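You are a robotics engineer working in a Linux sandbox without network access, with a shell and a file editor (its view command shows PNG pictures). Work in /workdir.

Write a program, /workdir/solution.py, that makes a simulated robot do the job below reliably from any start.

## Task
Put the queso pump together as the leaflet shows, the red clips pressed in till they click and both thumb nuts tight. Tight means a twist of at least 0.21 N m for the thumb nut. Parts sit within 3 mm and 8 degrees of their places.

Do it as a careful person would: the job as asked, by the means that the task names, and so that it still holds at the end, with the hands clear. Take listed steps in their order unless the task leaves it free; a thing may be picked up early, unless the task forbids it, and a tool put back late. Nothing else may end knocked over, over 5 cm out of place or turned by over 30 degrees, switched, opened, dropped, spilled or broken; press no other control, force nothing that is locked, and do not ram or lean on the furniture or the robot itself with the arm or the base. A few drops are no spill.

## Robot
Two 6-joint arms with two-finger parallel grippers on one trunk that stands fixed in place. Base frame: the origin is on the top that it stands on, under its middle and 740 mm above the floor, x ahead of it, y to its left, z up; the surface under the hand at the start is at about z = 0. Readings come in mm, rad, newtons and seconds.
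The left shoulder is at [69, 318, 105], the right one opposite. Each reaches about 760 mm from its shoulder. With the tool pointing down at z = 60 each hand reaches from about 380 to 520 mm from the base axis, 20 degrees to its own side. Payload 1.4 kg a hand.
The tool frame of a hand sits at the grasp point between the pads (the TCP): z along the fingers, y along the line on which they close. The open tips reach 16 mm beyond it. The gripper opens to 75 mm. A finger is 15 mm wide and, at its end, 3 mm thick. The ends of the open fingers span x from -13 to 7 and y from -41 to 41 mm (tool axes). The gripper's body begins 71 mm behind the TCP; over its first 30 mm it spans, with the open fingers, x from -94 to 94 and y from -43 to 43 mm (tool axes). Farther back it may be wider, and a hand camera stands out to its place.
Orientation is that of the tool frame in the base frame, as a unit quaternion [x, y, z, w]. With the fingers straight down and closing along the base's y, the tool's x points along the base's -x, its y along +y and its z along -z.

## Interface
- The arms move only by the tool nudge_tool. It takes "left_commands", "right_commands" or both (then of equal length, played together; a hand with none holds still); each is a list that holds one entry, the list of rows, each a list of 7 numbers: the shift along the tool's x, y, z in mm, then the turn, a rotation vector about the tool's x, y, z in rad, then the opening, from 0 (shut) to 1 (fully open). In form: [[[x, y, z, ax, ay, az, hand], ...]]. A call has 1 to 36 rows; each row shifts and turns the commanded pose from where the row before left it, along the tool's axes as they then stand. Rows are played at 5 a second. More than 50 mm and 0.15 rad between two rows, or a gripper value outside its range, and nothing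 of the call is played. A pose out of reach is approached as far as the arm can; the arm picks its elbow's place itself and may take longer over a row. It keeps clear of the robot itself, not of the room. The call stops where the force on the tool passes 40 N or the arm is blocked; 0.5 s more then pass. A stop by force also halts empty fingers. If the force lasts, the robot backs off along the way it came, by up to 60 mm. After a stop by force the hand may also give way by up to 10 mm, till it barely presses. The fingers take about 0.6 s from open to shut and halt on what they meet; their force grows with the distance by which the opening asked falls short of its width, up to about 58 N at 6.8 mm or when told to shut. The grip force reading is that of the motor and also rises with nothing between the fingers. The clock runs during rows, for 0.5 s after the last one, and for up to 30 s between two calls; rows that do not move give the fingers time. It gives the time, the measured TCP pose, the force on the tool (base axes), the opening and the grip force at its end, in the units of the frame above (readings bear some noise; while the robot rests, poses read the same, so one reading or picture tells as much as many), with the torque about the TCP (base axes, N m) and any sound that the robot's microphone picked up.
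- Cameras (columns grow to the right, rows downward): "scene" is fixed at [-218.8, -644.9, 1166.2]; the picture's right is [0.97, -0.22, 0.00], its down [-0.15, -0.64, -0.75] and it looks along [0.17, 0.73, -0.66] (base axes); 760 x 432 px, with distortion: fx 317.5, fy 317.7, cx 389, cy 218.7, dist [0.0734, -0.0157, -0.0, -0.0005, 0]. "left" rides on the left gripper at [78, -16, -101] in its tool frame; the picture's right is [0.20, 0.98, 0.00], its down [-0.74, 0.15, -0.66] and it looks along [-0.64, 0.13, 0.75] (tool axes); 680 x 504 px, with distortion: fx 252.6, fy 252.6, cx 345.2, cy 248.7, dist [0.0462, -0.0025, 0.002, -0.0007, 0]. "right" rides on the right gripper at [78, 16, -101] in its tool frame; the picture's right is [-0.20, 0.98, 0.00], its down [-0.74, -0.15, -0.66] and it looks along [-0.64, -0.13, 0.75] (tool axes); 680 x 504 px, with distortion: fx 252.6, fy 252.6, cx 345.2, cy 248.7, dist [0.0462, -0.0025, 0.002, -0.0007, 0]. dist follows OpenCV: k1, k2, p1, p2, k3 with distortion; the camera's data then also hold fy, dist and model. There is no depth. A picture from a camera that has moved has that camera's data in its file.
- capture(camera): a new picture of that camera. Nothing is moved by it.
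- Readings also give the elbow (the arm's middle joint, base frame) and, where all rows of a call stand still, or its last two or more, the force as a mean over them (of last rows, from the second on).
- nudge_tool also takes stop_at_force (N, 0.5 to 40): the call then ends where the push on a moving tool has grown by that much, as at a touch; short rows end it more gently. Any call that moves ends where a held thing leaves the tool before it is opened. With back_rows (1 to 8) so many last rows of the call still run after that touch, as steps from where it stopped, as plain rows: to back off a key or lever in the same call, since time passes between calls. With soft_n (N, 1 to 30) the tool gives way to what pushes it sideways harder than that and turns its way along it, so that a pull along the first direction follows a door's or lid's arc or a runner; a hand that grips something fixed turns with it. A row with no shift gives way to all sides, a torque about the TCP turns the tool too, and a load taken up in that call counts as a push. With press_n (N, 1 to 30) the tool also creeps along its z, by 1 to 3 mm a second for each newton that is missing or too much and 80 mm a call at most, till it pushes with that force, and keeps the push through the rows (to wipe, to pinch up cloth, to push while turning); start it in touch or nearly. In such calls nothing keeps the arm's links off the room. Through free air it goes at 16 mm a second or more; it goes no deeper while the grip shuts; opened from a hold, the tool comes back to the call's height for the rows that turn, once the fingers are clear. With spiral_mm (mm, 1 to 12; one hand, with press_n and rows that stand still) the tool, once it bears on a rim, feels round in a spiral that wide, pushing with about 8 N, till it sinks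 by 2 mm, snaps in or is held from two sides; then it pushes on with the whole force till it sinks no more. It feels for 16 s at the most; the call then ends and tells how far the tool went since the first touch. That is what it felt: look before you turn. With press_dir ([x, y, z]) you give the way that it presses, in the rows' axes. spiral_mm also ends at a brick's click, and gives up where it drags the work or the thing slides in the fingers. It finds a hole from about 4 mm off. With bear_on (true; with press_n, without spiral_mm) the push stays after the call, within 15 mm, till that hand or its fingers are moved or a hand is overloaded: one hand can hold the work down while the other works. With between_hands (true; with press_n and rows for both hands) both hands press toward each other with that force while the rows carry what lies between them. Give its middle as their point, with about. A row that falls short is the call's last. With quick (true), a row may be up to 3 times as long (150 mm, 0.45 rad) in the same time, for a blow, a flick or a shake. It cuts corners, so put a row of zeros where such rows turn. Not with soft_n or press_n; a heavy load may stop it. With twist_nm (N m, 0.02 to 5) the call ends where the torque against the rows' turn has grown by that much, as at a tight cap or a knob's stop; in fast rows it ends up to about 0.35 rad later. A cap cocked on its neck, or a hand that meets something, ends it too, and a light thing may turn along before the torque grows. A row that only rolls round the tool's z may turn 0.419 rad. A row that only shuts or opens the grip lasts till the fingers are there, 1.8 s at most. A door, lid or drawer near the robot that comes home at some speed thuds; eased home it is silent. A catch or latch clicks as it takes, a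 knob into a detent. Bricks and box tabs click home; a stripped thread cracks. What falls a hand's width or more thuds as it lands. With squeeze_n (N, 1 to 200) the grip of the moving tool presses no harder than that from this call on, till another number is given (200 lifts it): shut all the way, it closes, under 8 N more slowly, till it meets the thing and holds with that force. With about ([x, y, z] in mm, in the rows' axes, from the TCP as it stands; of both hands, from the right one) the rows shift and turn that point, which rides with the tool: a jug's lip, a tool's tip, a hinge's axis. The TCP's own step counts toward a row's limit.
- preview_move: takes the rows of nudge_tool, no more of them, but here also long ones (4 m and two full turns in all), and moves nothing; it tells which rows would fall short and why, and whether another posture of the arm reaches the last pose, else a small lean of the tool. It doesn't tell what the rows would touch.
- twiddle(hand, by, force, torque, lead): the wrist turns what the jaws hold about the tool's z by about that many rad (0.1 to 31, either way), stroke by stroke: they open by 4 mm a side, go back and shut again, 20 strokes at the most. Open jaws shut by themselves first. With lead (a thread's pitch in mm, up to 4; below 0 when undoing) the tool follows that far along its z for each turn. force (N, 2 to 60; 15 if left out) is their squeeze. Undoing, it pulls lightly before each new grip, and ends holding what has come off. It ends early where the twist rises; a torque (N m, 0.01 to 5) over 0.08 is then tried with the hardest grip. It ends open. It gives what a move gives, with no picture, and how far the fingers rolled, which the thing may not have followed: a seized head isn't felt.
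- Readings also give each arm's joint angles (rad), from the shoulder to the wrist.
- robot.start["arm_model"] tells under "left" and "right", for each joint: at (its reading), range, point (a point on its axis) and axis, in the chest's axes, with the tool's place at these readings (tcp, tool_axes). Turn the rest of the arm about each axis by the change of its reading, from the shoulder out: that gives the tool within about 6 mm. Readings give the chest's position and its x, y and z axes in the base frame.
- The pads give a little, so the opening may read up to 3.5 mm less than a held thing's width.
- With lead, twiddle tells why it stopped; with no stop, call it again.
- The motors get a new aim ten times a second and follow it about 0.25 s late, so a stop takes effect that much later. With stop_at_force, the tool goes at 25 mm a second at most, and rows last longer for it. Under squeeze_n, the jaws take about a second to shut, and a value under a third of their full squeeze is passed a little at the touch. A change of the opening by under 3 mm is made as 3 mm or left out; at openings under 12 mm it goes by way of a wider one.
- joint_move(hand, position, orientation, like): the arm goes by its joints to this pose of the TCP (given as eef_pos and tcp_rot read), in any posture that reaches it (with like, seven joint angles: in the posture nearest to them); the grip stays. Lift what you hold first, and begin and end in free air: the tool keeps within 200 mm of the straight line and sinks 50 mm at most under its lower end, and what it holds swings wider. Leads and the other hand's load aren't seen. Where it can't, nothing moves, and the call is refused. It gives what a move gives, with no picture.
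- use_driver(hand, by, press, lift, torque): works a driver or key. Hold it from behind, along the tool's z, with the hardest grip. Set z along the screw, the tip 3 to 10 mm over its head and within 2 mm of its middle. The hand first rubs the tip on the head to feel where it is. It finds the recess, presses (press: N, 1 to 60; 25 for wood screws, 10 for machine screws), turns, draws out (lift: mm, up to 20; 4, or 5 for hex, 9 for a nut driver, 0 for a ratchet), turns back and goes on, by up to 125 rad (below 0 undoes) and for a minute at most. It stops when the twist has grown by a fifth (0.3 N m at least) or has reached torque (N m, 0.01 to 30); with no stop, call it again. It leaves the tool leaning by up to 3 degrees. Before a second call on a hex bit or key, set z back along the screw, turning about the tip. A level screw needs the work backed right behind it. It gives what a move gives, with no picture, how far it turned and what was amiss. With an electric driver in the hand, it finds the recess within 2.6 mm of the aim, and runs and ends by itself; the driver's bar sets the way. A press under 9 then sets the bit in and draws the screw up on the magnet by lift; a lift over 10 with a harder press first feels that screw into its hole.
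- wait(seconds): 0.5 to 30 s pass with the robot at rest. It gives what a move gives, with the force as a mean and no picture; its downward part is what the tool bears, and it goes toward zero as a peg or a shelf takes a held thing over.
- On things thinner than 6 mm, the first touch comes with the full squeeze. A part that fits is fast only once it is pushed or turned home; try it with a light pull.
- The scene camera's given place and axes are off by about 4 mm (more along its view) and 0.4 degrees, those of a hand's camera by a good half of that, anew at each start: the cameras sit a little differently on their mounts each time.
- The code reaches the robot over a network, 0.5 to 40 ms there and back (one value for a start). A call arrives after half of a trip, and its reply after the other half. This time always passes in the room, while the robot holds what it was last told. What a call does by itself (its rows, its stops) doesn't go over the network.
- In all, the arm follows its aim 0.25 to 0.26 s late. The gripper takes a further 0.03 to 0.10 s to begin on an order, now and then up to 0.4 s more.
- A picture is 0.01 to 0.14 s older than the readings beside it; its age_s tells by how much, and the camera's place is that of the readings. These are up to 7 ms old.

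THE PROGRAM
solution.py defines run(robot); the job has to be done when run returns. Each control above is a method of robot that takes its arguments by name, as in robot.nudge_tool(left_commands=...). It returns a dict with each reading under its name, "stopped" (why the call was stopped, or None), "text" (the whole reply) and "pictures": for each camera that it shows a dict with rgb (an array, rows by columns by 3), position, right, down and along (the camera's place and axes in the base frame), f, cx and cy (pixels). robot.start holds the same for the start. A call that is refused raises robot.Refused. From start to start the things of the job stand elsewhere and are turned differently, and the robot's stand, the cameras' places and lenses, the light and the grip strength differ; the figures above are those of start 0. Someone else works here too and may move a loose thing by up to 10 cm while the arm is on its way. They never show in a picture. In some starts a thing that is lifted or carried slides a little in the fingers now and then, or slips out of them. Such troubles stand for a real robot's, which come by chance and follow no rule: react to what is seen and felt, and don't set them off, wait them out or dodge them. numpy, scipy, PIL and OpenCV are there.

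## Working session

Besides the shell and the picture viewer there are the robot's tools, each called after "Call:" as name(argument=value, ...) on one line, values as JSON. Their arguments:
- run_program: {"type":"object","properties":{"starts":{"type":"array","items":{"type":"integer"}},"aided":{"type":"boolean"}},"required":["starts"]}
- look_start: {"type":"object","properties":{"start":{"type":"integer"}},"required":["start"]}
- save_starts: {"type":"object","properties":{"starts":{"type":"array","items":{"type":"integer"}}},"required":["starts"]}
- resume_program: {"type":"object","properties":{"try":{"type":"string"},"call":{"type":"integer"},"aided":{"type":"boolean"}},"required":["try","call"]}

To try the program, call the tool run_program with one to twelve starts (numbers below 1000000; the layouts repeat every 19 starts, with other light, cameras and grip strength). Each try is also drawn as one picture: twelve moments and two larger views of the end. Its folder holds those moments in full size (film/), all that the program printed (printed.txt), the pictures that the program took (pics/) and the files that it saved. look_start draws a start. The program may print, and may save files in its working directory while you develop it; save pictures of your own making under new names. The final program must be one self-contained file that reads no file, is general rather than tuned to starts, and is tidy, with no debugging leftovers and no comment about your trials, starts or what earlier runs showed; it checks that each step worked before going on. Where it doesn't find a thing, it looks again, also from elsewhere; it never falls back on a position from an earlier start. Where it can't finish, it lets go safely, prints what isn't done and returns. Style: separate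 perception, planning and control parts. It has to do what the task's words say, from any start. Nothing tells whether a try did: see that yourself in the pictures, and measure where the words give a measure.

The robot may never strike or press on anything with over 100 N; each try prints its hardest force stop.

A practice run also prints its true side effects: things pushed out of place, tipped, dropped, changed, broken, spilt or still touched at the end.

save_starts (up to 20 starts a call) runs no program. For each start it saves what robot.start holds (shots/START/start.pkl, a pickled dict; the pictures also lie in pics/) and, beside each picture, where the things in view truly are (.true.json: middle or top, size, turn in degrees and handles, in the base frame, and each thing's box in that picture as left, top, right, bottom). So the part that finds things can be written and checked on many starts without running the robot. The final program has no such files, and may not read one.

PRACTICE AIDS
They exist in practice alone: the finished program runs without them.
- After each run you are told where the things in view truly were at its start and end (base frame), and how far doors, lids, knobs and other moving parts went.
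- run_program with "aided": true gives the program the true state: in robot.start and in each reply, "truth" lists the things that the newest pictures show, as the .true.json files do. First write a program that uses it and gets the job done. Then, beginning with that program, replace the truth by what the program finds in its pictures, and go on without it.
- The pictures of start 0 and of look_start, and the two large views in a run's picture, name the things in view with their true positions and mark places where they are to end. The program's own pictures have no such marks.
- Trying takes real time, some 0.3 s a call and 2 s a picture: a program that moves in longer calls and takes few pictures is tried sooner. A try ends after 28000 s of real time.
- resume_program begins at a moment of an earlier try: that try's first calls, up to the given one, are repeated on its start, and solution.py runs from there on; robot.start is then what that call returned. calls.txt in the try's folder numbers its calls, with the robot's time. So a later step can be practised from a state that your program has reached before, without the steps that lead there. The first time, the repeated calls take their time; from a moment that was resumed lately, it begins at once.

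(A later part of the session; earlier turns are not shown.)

Call:
run_program(starts=[270,271,272,273,274,275,276,277,278,279,280,282])

```text
start 270: the simulator could not run this start; take another

start 271: the program ran to its end; ended at 1451 s after 661 calls; force stops 0; side effects: none; picture: runs/036_start271/film.png
truly, at the start (base frame, mm): pump housing middle [325.0, -50.0, 70.0], turned -90.0 degrees; bronze bush middle [458.0, 4.0, 17.0], turned -19.0 degrees; black rotor middle [290.0, 152.0, 29.0], turned 2.0 degrees; white roller middle [228.0, 174.0, 22.0], turned 20.0 degrees; white roller middle [478.0, 69.0, 22.0], turned 169.0 degrees; white roller middle [180.0, -362.0, 22.0], turned -92.0 degrees; white roller middle [479.0, -172.0, 22.0], turned 75.0 degrees; blue retainer middle [219.0, 265.0, 22.0], turned 125.0 degrees; pump tube middle [494.0, 248.0, 19.0], turned 108.0 degrees; clear cover middle [420.0, -349.0, 35.0], turned -169.0 degrees; red tube clip middle [309.0, -173.0, 18.0], turned -38.0 degrees; red tube clip middle [243.0, -390.0, 14.0], turned -17.0 degrees; thumb nut middle [155.0, -40.0, 14.0], turned 8.0 degrees; thumb nut middle [443.0, -213.0, 21.0], turned 97.0 degrees; brown prep board middle [436.0, -50.0, 6.0], turned -90.0 degrees; loose red shirt middle [272.0, -547.0, 44.0], its own corners (two of the hem, then the upper outer ends) [[177.0, -557.0, 5.0], [282.0, -528.0, 2.0], [192.0, -677.0, 12.0], [202.0, -488.0, 1.0]], the middle of its top edge [383.0, -580.0, 5.0], 12% lying open
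truly, at the end (base frame, mm): pump housing middle [325.0, -50.0, 70.0], turned -90.0 degrees; black rotor middle [336.0, -50.0, 78.0], turned 1.0 degrees; white roller middle [321.0, -36.0, 77.0], turned -44.0 degrees; white roller middle [350.0, -35.0, 77.0], turned -39.0 degrees; white roller middle [322.0, -66.0, 77.0], turned -29.0 degrees; white roller middle [351.0, -65.0, 77.0], turned -99.0 degrees; blue retainer middle [336.0, -50.0, 97.0], turned 0.0 degrees; pump tube middle [302.0, -50.0, 77.0], turned -90.0 degrees; clear cover middle [420.0, -349.0, 35.0], turned -169.0 degrees; red tube clip middle [233.0, -42.0, 29.0], turned 90.0 degrees; red tube clip middle [258.0, -10.0, 87.0], turned -90.0 degrees; thumb nut middle [155.0, -40.0, 13.0], turned 8.0 degrees; loose red shirt middle [272.0, -547.0, 44.0], its own corners (two of the hem, then the upper outer ends) [[177.0, -557.0, 5.0], [282.0, -528.0, 2.0], [192.0, -677.0, 12.0], [202.0, -488.0, 1.0]], the middle of its top edge [383.0, -580.0, 5.0], 12% lying open
sim 1451s real 2230s cpu 423s calls 661; [168] roller: TEST DROP | [338] retainer: it is not where it was | [380] retainer: a pose is out of the left arm's reach | [495] clip: TEST DROP | [594] clip: no grasp reaches it, and it cannot be pushed | [598] clip: no grasp reaches it, and it cannot be pushed | [602] clip: no grasp reaches it, and it cannot be pushed | [606] clip: no grasp reaches it, and it cannot be pushed | [610] clip: no grasp reaches it, and it cannot be pushed | [615] clip: no grasp reaches it, and it cannot be pushed | [619] clip: no grasp reaches it, and it cannot be pushed | [623] clip: no grasp reaches it, and it cannot be pushed | [627] clip: no grasp reaches it, and it cannot be pushed | [631] clip: no grasp r

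start 272: the program ran to its end; ended at 1306 s after 663 calls; force stops 0; side effects: none; picture: runs/036_start272/film.png
truly, at the start (base frame, mm): pump housing middle [303.0, 352.0, 70.0], turned -176.0 degrees; black rotor middle [282.0, 496.0, 29.0], turned 72.0 degrees; white roller middle [194.0, 66.0, 22.0], turned 164.0 degrees; white roller middle [193.0, 140.0, 22.0], turned -36.0 degrees; pump tube middle [421.0, 572.0, 19.0], turned 0.0 degrees; clear cover middle [362.0, 51.0, 35.0], turned -85.0 degrees; red tube clip middle [262.0, 76.0, 18.0], turned -95.0 degrees; thumb nut middle [271.0, 174.0, 21.0], turned -74.0 degrees; thumb nut middle [440.0, 262.0, 21.0], turned 64.0 degrees; brown prep board middle [436.0, 350.0, 6.0], turned -90.0 degrees; queso pump leaflet middle [603.0, 350.0, 145.0], turned -90.0 degrees; loose red shirt middle [272.0, -147.0, 44.0], its own corners (two of the hem, then the upper outer ends) [[177.0, -157.0, 5.0], [282.0, -128.0, 2.0], [192.0, -277.0, 12.0], [202.0, -88.0, 1.0]], the middle of its top edge [383.0, -180.0, 5.0], 12% lying open
truly, at the end (base frame, mm): pump housing middle [303.0, 352.0, 70.0], turned -176.0 degrees; black rotor middle [304.0, 341.0, 78.0], turned 3.0 degrees; white roller middle [317.0, 356.0, 77.0], turned 156.0 degrees; white roller middle [319.0, 327.0, 77.0], turned -161.0 degrees; white roller middle [288.0, 355.0, 77.0], turned -107.0 degrees; blue retainer middle [304.0, 341.0, 97.0], turned 4.0 degrees; pump tube middle [301.0, 375.0, 77.0], turned -176.0 degrees; clear cover middle [304.0, 341.0, 110.0], turned -176.0 degrees; red tube clip middle [259.0, 416.0, 87.0], turned 4.0 degrees; red tube clip middle [337.0, 422.0, 87.0], turned 4.0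 degrees; thumb nut middle [375.0, 346.0, 124.0], turned -52.0 degrees; thumb nut middle [232.0, 336.0, 124.0], turned 45.0 degrees; loose red shirt middle [272.0, -147.0, 44.0], its own corners (two of the hem, then the upper outer ends) [[177.0, -157.0, 5.0], [282.0, -128.0, 2.0], [192.0, -277.0, 12.0], [202.0, -88.0, 1.0]], the middle of its top edge [383.0, -180.0, 5.0], 12% lying open
sim 1306s real 2558s cpu 103s calls 663; [336] clip: the left arm was stopped: fell short | [663] done: the pump is together and both nuts are tight

start 273: the program ran to its end; ended at 913 s after 442 calls; force stops 0; side effects: none; picture: runs/036_start273/film.png
truly, at the start (base frame, mm): pump housing middle [325.0, -50.0, 70.0], turned -90.0 degrees; bronze bush middle [458.0, 40.0, 17.0], turned -10.0 degrees; white roller middle [145.0, 250.0, 9.0], turned -86.0 degrees; white roller middle [188.0, -369.0, 22.0], turned 21.0 degrees; white roller middle [437.0, -143.0, 22.0], turned -7.0 degrees; blue retainer middle [311.0, 262.0, 22.0], turned -20.0 degrees; pump tube middle [421.0, 172.0, 19.0], turned 0.0 degrees; clear cover middle [411.0, -265.0, 35.0], turned -90.0 degrees; red tube clip middle [180.0, -90.0, 18.0], turned 130.0 degrees; red tube clip middle [310.0, -388.0, 13.0], turned -46.0 degrees; thumb nut middle [133.0, -99.0, 9.0], turned -9.0 degrees; thumb nut middle [323.0, -278.0, 21.0], turned -179.0 degrees; brown prep board middle [436.0, -50.0, 6.0], turned -90.0 degrees; loose red shirt middle [272.0, -547.0, 44.0], its own corners (two of the hem, then the upper outer ends) [[177.0, -557.0, 5.0], [282.0, -528.0, 2.0], [192.0, -677.0, 12.0], [202.0, -488.0, 1.0]], the middle of its top edge [383.0, -580.0, 5.0], 12% lying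 open; queso pump leaflet middle [603.0, -50.0, 145.0], turned -90.0 degrees
truly, at the end (base frame, mm): pump housing middle [325.0, -50.0, 70.0], turned -90.0 degrees; black rotor middle [336.0, -50.0, 78.0], turned -176.0 degrees; white roller middle [321.0, -36.0, 77.0], turned 37.0 degrees; white roller middle [352.0, -64.0, 77.0], turned 38.0 degrees; white roller middle [322.0, -66.0, 77.0], turned 137.0 degrees; blue retainer middle [289.0, -46.0, 67.0], turned -105.0 degrees; pump tube middle [421.0, 172.0, 19.0], turned 0.0 degrees; clear cover middle [411.0, -265.0, 35.0], turned -90.0 degrees; red tube clip middle [180.0, -90.0, 18.0], turned 130.0 degrees; red tube clip middle [310.0, -388.0, 13.0], turned -46.0 degrees; thumb nut middle [133.0, -99.0, 9.0], turned -9.0 degrees; thumb nut middle [323.0, -278.0, 21.0], turned -179.0 degrees; loose red shirt middle [272.0, -547.0, 44.0], its own corners (two of the hem, then the upper outer ends) [[177.0, -557.0, 5.0], [282.0, -528.0, 2.0], [192.0, -677.0, 12.0], [202.0, -488.0, 1.0]], the middle of its top edge [383.0, -580.0, 5.0], 12% lying open
sim 913s real 1228s cpu 147s calls 442; [306] retainer: TEST DROP | [441] the retainer is nowhere in view | [442] not done: retainer, tube, clip, cover, nut

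start 274: the program ran to its end; ended at 1280 s after 663 calls; force stops 0; side effects: none; picture: runs/036_start274/film.png
truly, at the start (base frame, mm): pump housing middle [331.0, 358.0, 70.0], turned -85.0 degrees; bronze bush middle [303.0, 564.0, 17.0], turned 114.0 degrees; black rotor middle [157.0, 682.0, 26.0], turned -167.0 degrees; white roller middle [380.0, 463.0, 22.0], turned -158.0 degrees; white roller middle [234.0, 527.0, 22.0], turned 3.0 degrees; white roller middle [154.0, 62.0, 10.0], turned 160.0 degrees; white roller middle [258.0, 68.0, 22.0], turned -73.0 degrees; blue retainer middle [287.0, 661.0, 22.0], turned -142.0 degrees; pump tube middle [421.0, 572.0, 19.0], turned 0.0 degrees; clear cover middle [411.0, 135.0, 35.0], turned -90.0 degrees; red tube clip middle [169.0, 372.0, 18.0], turned -179.0 degrees; red tube clip middle [226.0, 135.0, 29.0], turned -90.0 degrees; thumb nut middle [276.0, 150.0, 21.0], turned 59.0 degrees; thumb nut middle [462.0, 265.0, 21.0], turned 178.0 degrees; loose red shirt middle [272.0, -147.0, 44.0], its own corners (two of the hem, then the upper outer ends) [[177.0, -157.0, 5.0], [282.0, -128.0, 2.0], [192.0, -277.0, 12.0], [202.0, -88.0, 1.0]], the middle of its top edge [383.0, -180.0, 5.0], 12% lying open; brown prep board middle [436.0, 350.0, 6.0], turned -90.0 degrees
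truly, at the end (base frame, mm): pump housing middle [331.0, 358.0, 70.0], turned -85.0 degrees; black rotor middle [342.0, 358.0, 78.0], turned 96.0 degrees; white roller middle [355.0, 375.0, 77.0], turned 156.0 degrees; white roller middle [329.0, 342.0, 77.0], turned -6.0 degrees; white roller middle [359.0, 345.0, 77.0], turned -53.0 degrees; white roller middle [326.0, 371.0, 77.0], turned -82.0 degrees; blue retainer middle [342.0, 358.0, 97.0], turned -175.0 degrees; pump tube middle [308.0, 356.0, 77.0], turned -86.0 degrees; clear cover middle [343.0, 358.0, 110.0], turned -85.0 degrees; red tube clip middle [267.0, 313.0, 87.0], turned -85.0 degrees; red tube clip middle [261.0, 391.0, 88.0], turned 94.0 degrees; thumb nut middle [348.0, 287.0, 124.0], turned 60.0 degrees; thumb nut middle [336.0, 430.0, 124.0], turned 28.0 degrees; loose red shirt middle [272.0, -147.0, 44.0], its own corners (two of the hem, then the upper outer ends) [[177.0, -157.0, 5.0], [282.0, -128.0, 2.0], [192.0, -277.0, 12.0], [202.0, -88.0, 1.0]], the middle of its top edge [383.0, -180.0, 5.0], 12% lying open
sim 1280s real 2701s cpu 91s calls 663; [663] done: the pump is together and both nuts are tight

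start 275: the program ran to its end; ended at 1654 s after 827 calls; force stops 0; side effects: none; picture: runs/036_start275/film.png
truly, at the start (base frame, mm): pump housing middle [325.0, 350.0, 70.0], turned -90.0 degrees; bronze bush middle [179.0, 580.0, 17.0], turned -155.0 degrees; black rotor middle [456.0, 387.0, 29.0], turned -78.0 degrees; white roller middle [168.0, 512.0, 22.0], turned -130.0 degrees; white roller middle [246.0, 661.0, 22.0], turned 162.0 degrees; white roller middle [213.0, -8.0, 10.0], turned -84.0 degrees; white roller middle [305.0, 86.0, 22.0], turned -129.0 degrees; pump tube middle [421.0, 572.0, 19.0], turned 0.0 degrees; clear cover middle [402.0, 46.0, 35.0], turned 93.0 degrees; red tube clip middle [210.0, 268.0, 18.0], turned 167.0 degrees; red tube clip middle [240.0, 79.0, 18.0], turned 63.0 degrees; thumb nut middle [447.0, 171.0, 21.0], turned 116.0 degrees; brown prep board middle [436.0, 350.0, 6.0], turned -90.0 degrees; queso pump leaflet middle [603.0, 350.0, 145.0], turned -90.0 degrees; loose red shirt middle [272.0, -147.0, 44.0], its own corners (two of the hem, then the upper outer ends) [[177.0, -157.0, 5.0], [282.0, -128.0, 2.0], [192.0, -277.0, 12.0], [202.0, -88.0, 1.0]], the middle of its top edge [383.0, -180.0, 5.0], 12% lying open; folded crew shirt middle [346.0, -278.0, -289.0], turned -89.0 degrees
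truly, at the end (base frame, mm): pump housing middle [325.0, 350.0, 70.0], turned -90.0 degrees; black rotor middle [335.0, 350.0, 78.0], turned 89.0 degrees; white roller middle [350.0, 365.0, 77.0], turned -141.0 degrees; white roller middle [350.0, 335.0, 77.0], turned -144.0 degrees; white roller middle [321.0, 365.0, 77.0], turned 20.0 degrees; white roller middle [320.0, 335.0, 77.0], turned -108.0 degrees; blue retainer middle [335.0, 350.0, 97.0], turned 180.0 degrees; pump tube middle [301.0, 350.0, 77.0], turned -90.0 degrees; clear cover middle [336.0, 351.0, 110.0], turned -90.0 degrees; red tube clip middle [258.0, 311.0, 87.0], turned -90.0 degrees; red tube clip middle [257.0, 390.0, 87.0], turned 90.0 degrees; thumb nut middle [335.0, 422.0, 124.0], turned 127.0 degrees; thumb nut middle [336.0, 278.0, 124.0], turned -171.0 degrees; loose red shirt middle [272.0, -147.0, 44.0], its own corners (two of the hem, then the upper outer ends) [[177.0, -157.0, 5.0], [282.0, -128.0, 2.0], [192.0, -277.0, 12.0], [202.0, -88.0, 1.0]], the middle of its top edge [383.0, -180.0, 5.0], 12% lying open; folded crew shirt middle [346.0, -278.0, -289.0], turned -89.0 degrees; folded crew shirt middle [361.0, -281.0, -309.0], turned -91.0 degrees
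sim 1654s real 3563s cpu 141s calls 827; [86] rotor: it does not show between the fingers | [88] rotor: it does not show between the fingers | [90] rotor: it does not show between the fingers | [128] roller: it is not where it was | [505] cover: it sticks 4 mm above its seat | [535] cover: it sticks 5 mm above its seat | [563] cover: it sticks 5 mm above its seat | [827] done: the pump is together and both nuts are tight

start 276: the program ran to its end; ended at 1139 s after 522 calls; force stops 0; side effects: none; picture: runs/036_start276/film.png
truly, at the start (base frame, mm): pump housing middle [316.0, 356.0, 70.0], turned -87.0 degrees; bronze bush middle [251.0, 680.0, 17.0], turned -109.0 degrees; black rotor middle [183.0, 670.0, 29.0], turned -173.0 degrees; white roller middle [318.0, 663.0, 22.0], turned -33.0 degrees; white roller middle [180.0, 485.0, 22.0], turned 146.0 degrees; white roller middle [160.0, 51.0, 10.0], turned -147.0 degrees; white roller middle [271.0, 36.0, 22.0], turned -69.0 degrees; blue retainer middle [304.0, 570.0, 22.0], turned -87.0 degrees; pump tube middle [402.0, 582.0, 19.0], turned 3.0 degrees; clear cover middle [411.0, 145.0, 35.0], turned -87.0 degrees; red tube clip middle [266.0, 477.0, 18.0], turned 156.0 degrees; thumb nut middle [240.0, 227.0, 21.0], turned 163.0 degrees; brown prep board middle [427.0, 361.0, 6.0], turned -87.0 degrees; queso pump leaflet middle [594.0, 368.0, 145.0], turned -87.0 degrees; loose red shirt middle [272.0, -147.0, 44.0], its own corners (two of the hem, then the upper outer ends) [[177.0, -157.0, 5.0], [282.0, -128.0, 2.0], [192.0, -277.0, 12.0], [202.0, -88.0, 1.0]], the middle of its top edge [383.0, -180.0, 5.0], 12% lying open
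truly, at the end (base frame, mm): pump housing middle [316.0, 356.0, 70.0], turned -87.0 degrees; black rotor middle [327.0, 357.0, 78.0], turned -176.0 degrees; white roller middle [311.0, 370.0, 77.0], turned -46.0 degrees; white roller middle [341.0, 372.0, 77.0], turned 130.0 degrees; white roller middle [343.0, 343.0, 77.0], turned -10.0 degrees; white roller middle [313.0, 341.0, 77.0], turned 22.0 degrees; blue retainer middle [327.0, 357.0, 97.0], turned -87.0 degrees; pump tube middle [368.0, 455.0, 56.0], turned -32.0 degrees; clear cover middle [411.0, 145.0, 35.0], turned -87.0 degrees; red tube clip middle [113.0, 141.0, 6.0], turned 160.0 degrees; thumb nut middle [240.0, 227.0, 21.0], turned 163.0 degrees; loose red shirt middle [272.0, -147.0, 44.0], its own corners (two of the hem, then the upper outer ends) [[177.0, -157.0, 5.0], [282.0, -128.0, 2.0], [192.0, -277.0, 12.0], [202.0, -88.0, 1.0]], the middle of its top edge [383.0, -180.0, 5.0], 12% lying open
sim 1139s real 1604s cpu 257s calls 522; [254] clip: the left arm was stopped: fell short | push clip [141. 292.  11.] by [   6. -140.    0.] c3.1 lean 20 z[16. 16. 16.] | [284] clip: the left arm was stopped: fell short | push clip [133. 240.   5.] by [ -24. -107.    0.] c1.5 lean 20 z[5. 5. 5.] | [312] tube: it has slipped in the fingers | [387] tube: it is not where it was | [417] tube: it is not where it was | [521] the tube is nowhere in view | [522] not done: tube, clip, cover, nut

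start 277: the program ran to its end; ended at 1380 s after 684 calls; force stops 0; side effects: none; picture: runs/036_start277/film.png
truly, at the start (base frame, mm): pump housing middle [325.0, 350.0, 70.0], turned -90.0 degrees; bronze bush middle [233.0, 473.0, 17.0], turned 44.0 degrees; black rotor middle [311.0, 500.0, 29.0], turned -90.0 degrees; white roller middle [260.0, 673.0, 22.0], turned -122.0 degrees; white roller middle [217.0, 678.0, 22.0], turned -35.0 degrees; white roller middle [148.0, 60.0, 10.0], turned -7.0 degrees; blue retainer middle [161.0, 570.0, 21.0], turned -165.0 degrees; pump tube middle [421.0, 572.0, 19.0], turned 0.0 degrees; clear cover middle [411.0, 135.0, 35.0], turned -90.0 degrees; red tube clip middle [237.0, 235.0, 18.0], turned 38.0 degrees; red tube clip middle [226.0, 135.0, 29.0], turned -90.0 degrees; thumb nut middle [128.0, 239.0, 9.0], turned 131.0 degrees; thumb nut middle [304.0, 107.0, 21.0], turned -117.0 degrees; brown prep board middle [436.0, 350.0, 6.0], turned -90.0 degrees; queso pump leaflet middle [603.0, 350.0, 145.0], turned -90.0 degrees; loose red shirt middle [272.0, -147.0, 44.0], its own corners (two of the hem, then the upper outer ends) [[177.0, -157.0, 5.0], [282.0, -128.0, 2.0], [192.0, -277.0, 12.0], [202.0, -88.0, 1.0]], the middle of its top edge [383.0, -180.0, 5.0], 12% lying open
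truly, at the end (base frame, mm): pump housing middle [325.0, 350.0, 70.0], turned -90.0 degrees; black rotor middle [336.0, 350.0, 78.0], turned -89.0 degrees; white roller middle [320.0, 365.0, 77.0], turned 162.0 degrees; blue retainer middle [336.0, 350.0, 97.0], turned 0.0 degrees; pump tube middle [301.0, 351.0, 77.0], turned -90.0 degrees; clear cover middle [336.0, 351.0, 110.0], turned -90.0 degrees; red tube clip middle [258.0, 311.0, 87.0], turned 90.0 degrees; red tube clip middle [258.0, 390.0, 87.0], turned 89.0 degrees; thumb nut middle [336.0, 422.0, 124.0], turned -88.0 degrees; thumb nut middle [336.0, 278.0, 124.0], turned -102.0 degrees; loose red shirt middle [272.0, -147.0, 44.0], its own corners (two of the hem, then the upper outer ends) [[177.0, -157.0, 5.0], [282.0, -128.0, 2.0], [192.0, -277.0, 12.0], [202.0, -88.0, 1.0]], the middle of its top edge [383.0, -180.0, 5.0], 12% lying open
sim 1380s real 2639s cpu 125s calls 684; push nut [115. 236.   8.] by [ -29. -106.    0.] c3.3 lean 40 z[7. 7. 7.] | [305] clip: it has slipped in the fingers | [378] clip: the fingers stop 6 mm from their place | [684] done: the pump is together and both nuts are tight

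start 278: the program ran to its end; ended at 1810 s after 855 calls; force stops 0; side effects: none; picture: runs/036_start278/film.png
truly, at the start (base frame, mm): pump housing middle [325.0, -50.0, 70.0], turned -90.0 degrees; bronze bush middle [158.0, 155.0, 13.0], turned -87.0 degrees; black rotor middle [453.0, 31.0, 29.0], turned 87.0 degrees; white roller middle [393.0, 69.0, 22.0], turned -126.0 degrees; white roller middle [223.0, -421.0, 10.0], turned 96.0 degrees; white roller middle [235.0, -403.0, 9.0], turned -6.0 degrees; blue retainer middle [289.0, 111.0, 22.0], turned -91.0 degrees; pump tube middle [428.0, 194.0, 19.0], turned 12.0 degrees; clear cover middle [411.0, -265.0, 35.0], turned -90.0 degrees; red tube clip middle [120.0, -58.0, 6.0], turned -82.0 degrees; red tube clip middle [464.0, -71.0, 18.0], turned 79.0 degrees; thumb nut middle [156.0, 69.0, 14.0], turned -2.0 degrees; thumb nut middle [314.0, -316.0, 21.0], turned 39.0 degrees; brown prep board middle [436.0, -50.0, 6.0], turned -90.0 degrees; loose red shirt middle [272.0, -547.0, 44.0], its own corners (two of the hem, then the upper outer ends) [[177.0, -557.0, 5.0], [282.0, -528.0, 2.0], [192.0, -677.0, 12.0], [202.0, -488.0, 1.0]], the middle of its top edge [383.0, -580.0, 5.0], 12% lying open; queso pump leaflet middle [603.0, -50.0, 145.0], turned -90.0 degrees
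truly, at the end (base frame, mm): pump housing middle [325.0, -50.0, 70.0], turned -90.0 degrees; black rotor middle [336.0, -50.0, 78.0], turned 89.0 degrees; white roller middle [350.0, -65.0, 77.0], turned 1.0 degrees; blue retainer middle [335.0, -50.0, 97.0], turned -90.0 degrees; pump tube middle [301.0, -50.0, 77.0], turned -91.0 degrees; clear cover middle [336.0, -49.0, 110.0], turned -90.0 degrees; red tube clip middle [258.0, -10.0, 87.0], turned -90.0 degrees; red tube clip middle [258.0, -89.0, 87.0], turned -89.0 degrees; thumb nut middle [336.0, 22.0, 124.0], turned -75.0 degrees; thumb nut middle [336.0, -122.0, 124.0], turned 53.0 degrees; loose red shirt middle [272.0, -547.0, 44.0], its own corners (two of the hem, then the upper outer ends) [[177.0, -557.0, 5.0], [282.0, -528.0, 2.0], [192.0, -677.0, 12.0], [202.0, -488.0, 1.0]], the middle of its top edge [383.0, -580.0, 5.0], 12% lying open
sim 1810s real 3607s cpu 236s calls 855; [263] roller: the fingers stop 6 mm from their place | [725] nut: it sticks 4 mm above its seat | [855] done: the pump is together and both nuts are tight

start 279: the program ran to its end; ended at 1555 s after 759 calls; force stops 0; side effects: none; picture: runs/036_start279/film.png
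truly, at the start (base frame, mm): pump housing middle [325.0, 350.0, 70.0], turned -90.0 degrees; bronze bush middle [279.0, 666.0, 17.0], turned -89.0 degrees; black rotor middle [311.0, 500.0, 29.0], turned -90.0 degrees; white roller middle [183.0, 539.0, 22.0], turned -100.0 degrees; white roller middle [129.0, 101.0, 10.0], turned -11.0 degrees; blue retainer middle [181.0, 486.0, 22.0], turned -162.0 degrees; pump tube middle [423.0, 603.0, 19.0], turned -3.0 degrees; clear cover middle [411.0, 135.0, 35.0], turned -90.0 degrees; red tube clip middle [156.0, 346.0, 14.0], turned 131.0 degrees; red tube clip middle [467.0, 271.0, 18.0], turned -2.0 degrees; thumb nut middle [223.0, 184.0, 21.0], turned 3.0 degrees; thumb nut middle [446.0, 344.0, 21.0], turned 89.0 degrees; loose red shirt middle [272.0, -147.0, 44.0], its own corners (two of the hem, then the upper outer ends) [[177.0, -157.0, 5.0], [282.0, -128.0, 2.0], [192.0, -277.0, 12.0], [202.0, -88.0, 1.0]], the middle of its top edge [383.0, -180.0, 5.0], 12% lying open; brown prep board middle [436.0, 350.0, 6.0], turned -90.0 degrees
truly, at the end (base frame, mm): pump housing middle [325.0, 350.0, 70.0], turned -90.0 degrees; black rotor middle [335.0, 350.0, 78.0], turned -91.0 degrees; white roller middle [321.0, 365.0, 77.0], turned 58.0 degrees; blue retainer middle [336.0, 350.0, 97.0], turned -180.0 degrees; pump tube middle [302.0, 350.0, 77.0], turned -90.0 degrees; clear cover middle [336.0, 351.0, 110.0], turned -90.0 degrees; red tube clip middle [258.0, 311.0, 87.0], turned -90.0 degrees; red tube clip middle [258.0, 390.0, 87.0], turned 90.0 degrees; thumb nut middle [336.0, 278.0, 124.0], turned 2.0 degrees; thumb nut middle [336.0, 422.0, 124.0], turned 68.0 degrees; loose red shirt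 middle [272.0, -147.0, 43.0], its own corners (two of the hem, then the upper outer ends) [[177.0, -157.0, 5.0], [282.0, -128.0, 2.0], [192.0, -277.0, 12.0], [202.0, -88.0, 1.0]], the middle of its top edge [383.0, -180.0, 5.0], 12% lying open
sim 1555s real 3108s cpu 203s calls 759; [150] roller: it is not where it was | [293] clip: the left arm was stopped: fell short | push clip [146. 349.  13.] by [-29. 106.   0.] c2.7 lean 10 z[16. 16.  4.] | push nut [435. 349.  21.] by [  0. -80.   0.] c1.0 lean 10 z[16. 16. 16.] | [759] done: the pump is together and both nuts are tight

start 280: the program ran to its end; ended at 1408 s after 720 calls; force stops 0; side effects: none; picture: runs/036_start280/film.png
truly, at the start (base frame, mm): pump housing middle [325.0, 350.0, 70.0], turned -90.0 degrees; bronze bush middle [287.0, 520.0, 17.0], turned 130.0 degrees; black rotor middle [410.0, 496.0, 29.0], turned 92.0 degrees; white roller middle [201.0, 700.0, 9.0], turned 3.0 degrees; white roller middle [250.0, 650.0, 22.0], turned -157.0 degrees; white roller middle [152.0, 119.0, 10.0], turned 111.0 degrees; white roller middle [392.0, 21.0, 22.0], turned -130.0 degrees; blue retainer middle [306.0, 638.0, 22.0], turned 2.0 degrees; pump tube middle [467.0, 623.0, 19.0], turned -88.0 degrees; clear cover middle [411.0, 135.0, 35.0], turned -90.0 degrees; red tube clip middle [197.0, 344.0, 18.0], turned -30.0 degrees; red tube clip middle [226.0, 135.0, 29.0], turned -90.0 degrees; thumb nut middle [179.0, 424.0, 21.0], turned 157.0 degrees; thumb nut middle [315.0, 71.0, 21.0], turned -34.0 degrees; loose red shirt middle [272.0, -147.0, 44.0], its own corners (two of the hem, then the upper outer ends) [[177.0, -157.0, 5.0], [282.0, -128.0, 2.0], [192.0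, -277.0, 12.0], [202.0, -88.0, 1.0]], the middle of its top edge [383.0, -180.0, 5.0], 12% lying open; brown prep board middle [436.0, 350.0, 6.0], turned -90.0 degrees
truly, at the end (base frame, mm): pump housing middle [324.0, 350.0, 70.0], turned -90.0 degrees; black rotor middle [335.0, 350.0, 78.0], turned -180.0 degrees; white roller middle [320.0, 364.0, 77.0], turned -46.0 degrees; white roller middle [350.0, 365.0, 77.0], turned -92.0 degrees; white roller middle [320.0, 335.0, 77.0], turned 146.0 degrees; white roller middle [350.0, 335.0, 77.0], turned -96.0 degrees; blue retainer middle [335.0, 350.0, 97.0], turned 0.0 degrees; pump tube middle [301.0, 351.0, 77.0], turned -90.0 degrees; clear cover middle [336.0, 350.0, 110.0], turned -90.0 degrees; red tube clip middle [257.0, 390.0, 87.0], turned -91.0 degrees; red tube clip middle [258.0, 311.0, 87.0], turned -90.0 degrees; thumb nut middle [335.0, 422.0, 124.0], turned 48.0 degrees; thumb nut middle [336.0, 278.0, 124.0], turned -17.0 degrees; loose red shirt middle [272.0, -147.0, 44.0], its own corners (two of the hem, then the upper outer ends) [[177.0, -157.0, 5.0], [282.0, -128.0, 2.0], [192.0, -277.0, 12.0], [202.0, -88.0, 1.0]], the middle of its top edge [383.0, -180.0, 5.0], 12% lying open
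sim 1408s real 2782s cpu 118s calls 720; push clip [191. 350.  16.] by [   2. -140.    0.] c1.2 lean 0 z[15. 15. 15.] | [376] clip: it does not click | [720] done: the pump is together and both nuts are tight

start 282: the program ran to its end; ended at 1716 s after 829 calls; force stops 0; side effects: none; picture: runs/036_start282/film.png
truly, at the start (base frame, mm): pump housing middle [212.0, 69.0, 68.0], turned 2.0 degrees; bronze bush middle [407.0, 67.0, 17.0], turned -102.0 degrees; black rotor middle [186.0, 359.0, 29.0], turned 86.0 degrees; white roller middle [276.0, 277.0, 22.0], turned -46.0 degrees; white roller middle [444.0, 190.0, 22.0], turned -24.0 degrees; white roller middle [327.0, -163.0, 22.0], turned 111.0 degrees; blue retainer middle [283.0, 360.0, 22.0], turned 44.0 degrees; pump tube middle [415.0, 339.0, 19.0], turned -7.0 degrees; clear cover middle [411.0, -165.0, 35.0], turned -90.0 degrees; red tube clip middle [263.0, -103.0, 18.0], turned -92.0 degrees; red tube clip middle [357.0, 54.0, 18.0], turned -81.0 degrees; thumb nut middle [149.0, -63.0, 15.0], turned 112.0 degrees; thumb nut middle [344.0, -291.0, 14.0], turned 50.0 degrees; loose red shirt middle [272.0, -447.0, 44.0], its own corners (two of the hem, then the upper outer ends) [[177.0, -457.0, 5.0], [282.0, -428.0, 2.0], [192.0, -577.0, 12.0], [202.0, -388.0, 1.0]], the middle of its top edge [383.0, -480.0, 5.0], 12% lying open; brown prep board middle [436.0, 50.0, 6.0], turned -90.0 degrees; queso pump leaflet middle [603.0, 50.0, 145.0], turned -90.0 degrees
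truly, at the end (base frame, mm): pump housing middle [211.0, 70.0, 68.0], turned 1.0 degrees; black rotor middle [210.0, 81.0, 76.0], turned 1.0 degrees; white roller middle [195.0, 95.0, 75.0], turned -99.0 degrees; white roller middle [224.0, 96.0, 76.0], turned 80.0 degrees; white roller middle [196.0, 66.0, 75.0], turned 139.0 degrees; blue retainer middle [209.0, 81.0, 95.0], turned 1.0 degrees; pump tube middle [211.0, 45.0, 75.0], turned 1.0 degrees; clear cover middle [209.0, 81.0, 108.0], turned 1.0 degrees; red tube clip middle [251.0, 3.0, 86.0], turned 1.0 degrees; red tube clip middle [172.0, 2.0, 84.0], turned -178.0 degrees; thumb nut middle [137.0, 79.0, 120.0], turned 107.0 degrees; thumb nut middle [281.0, 82.0, 124.0], turned -132.0 degrees; loose red shirt middle [272.0, -447.0, 43.0], its own corners (two of the hem, then the upper outer ends) [[177.0, -457.0, 5.0], [282.0, -428.0, 2.0], [192.0, -577.0, 12.0], [202.0, -388.0, 1.0]], the middle of its top edge [383.0, -480.0, 5.0], 12% lying open
sim 1716s real 3370s cpu 228s calls 829; [232] roller: the right arm was stopped: fell short | push roller [ 163. -278.    8.] by [-35. 136.   0.] c3.2 lean 30 z[6. 6. 6.] | [250] roller: it is not where it was | [829] done: the pump is together and both nuts are tight
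```

```bash
cd /workdir; ls; ls runs | tail -15; wc -l src/*.py; cat build.py
```

```text
all_truth.txt
build.py
dev
pics
runs
shots
solution.py
src
src_bak_024
src_bak_031
src_bak_032
src_bak_034
start0
v.png
v_0.15.png
v_0.5.png
v_1.0.png
035_start263
035_start264
035_start268
035_start269
036_start271
036_start272
036_start273
036_start274
036_start275
036_start276
036_start277
036_start278
036_start279
036_start280
036_start282
    57 src/00_head.py
    92 src/10_geometry.py
   301 src/20_shapes.py
   144 src/25_parts.py
   129 src/30_kinematics.py
   254 src/40_picture.py
   146 src/42_housing.py
   136 src/44_site.py
   239 src/46_parts.py
   113 src/48_tracking.py
   233 src/50_terrain.py
   184 src/55_grasping.py
    93 src/56_pushing.py
    62 src/58_views.py
   175 src/70_control.py
   173 src/75_touch.py
   106 src/80_crew.py
   163 src/82_finding.py
   282 src/85_handling.py
   109 src/90_job.py
  3191 total
"""joins src/*.py into one program; with a name, appends that development hook"""
import glob,sys
code='\n\n'.join(open(f).read().rstrip()+'\n' for f in sorted(glob.glob('/workdir/src/[0-9]*.py')))
open('/workdir/dev/pump.py','w').write(code)
if len(sys.argv)>1:
    if sys.argv[1]=='final': open('/workdir/solution.py','w').write(code)
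    else: open('/workdir/solution.py','w').write("import os\nos.environ['OMP_NUM_THREADS']='1'\n"+code+'\n\n'+open(f'/workdir/dev/{sys.argv[1]}.py').read())
```

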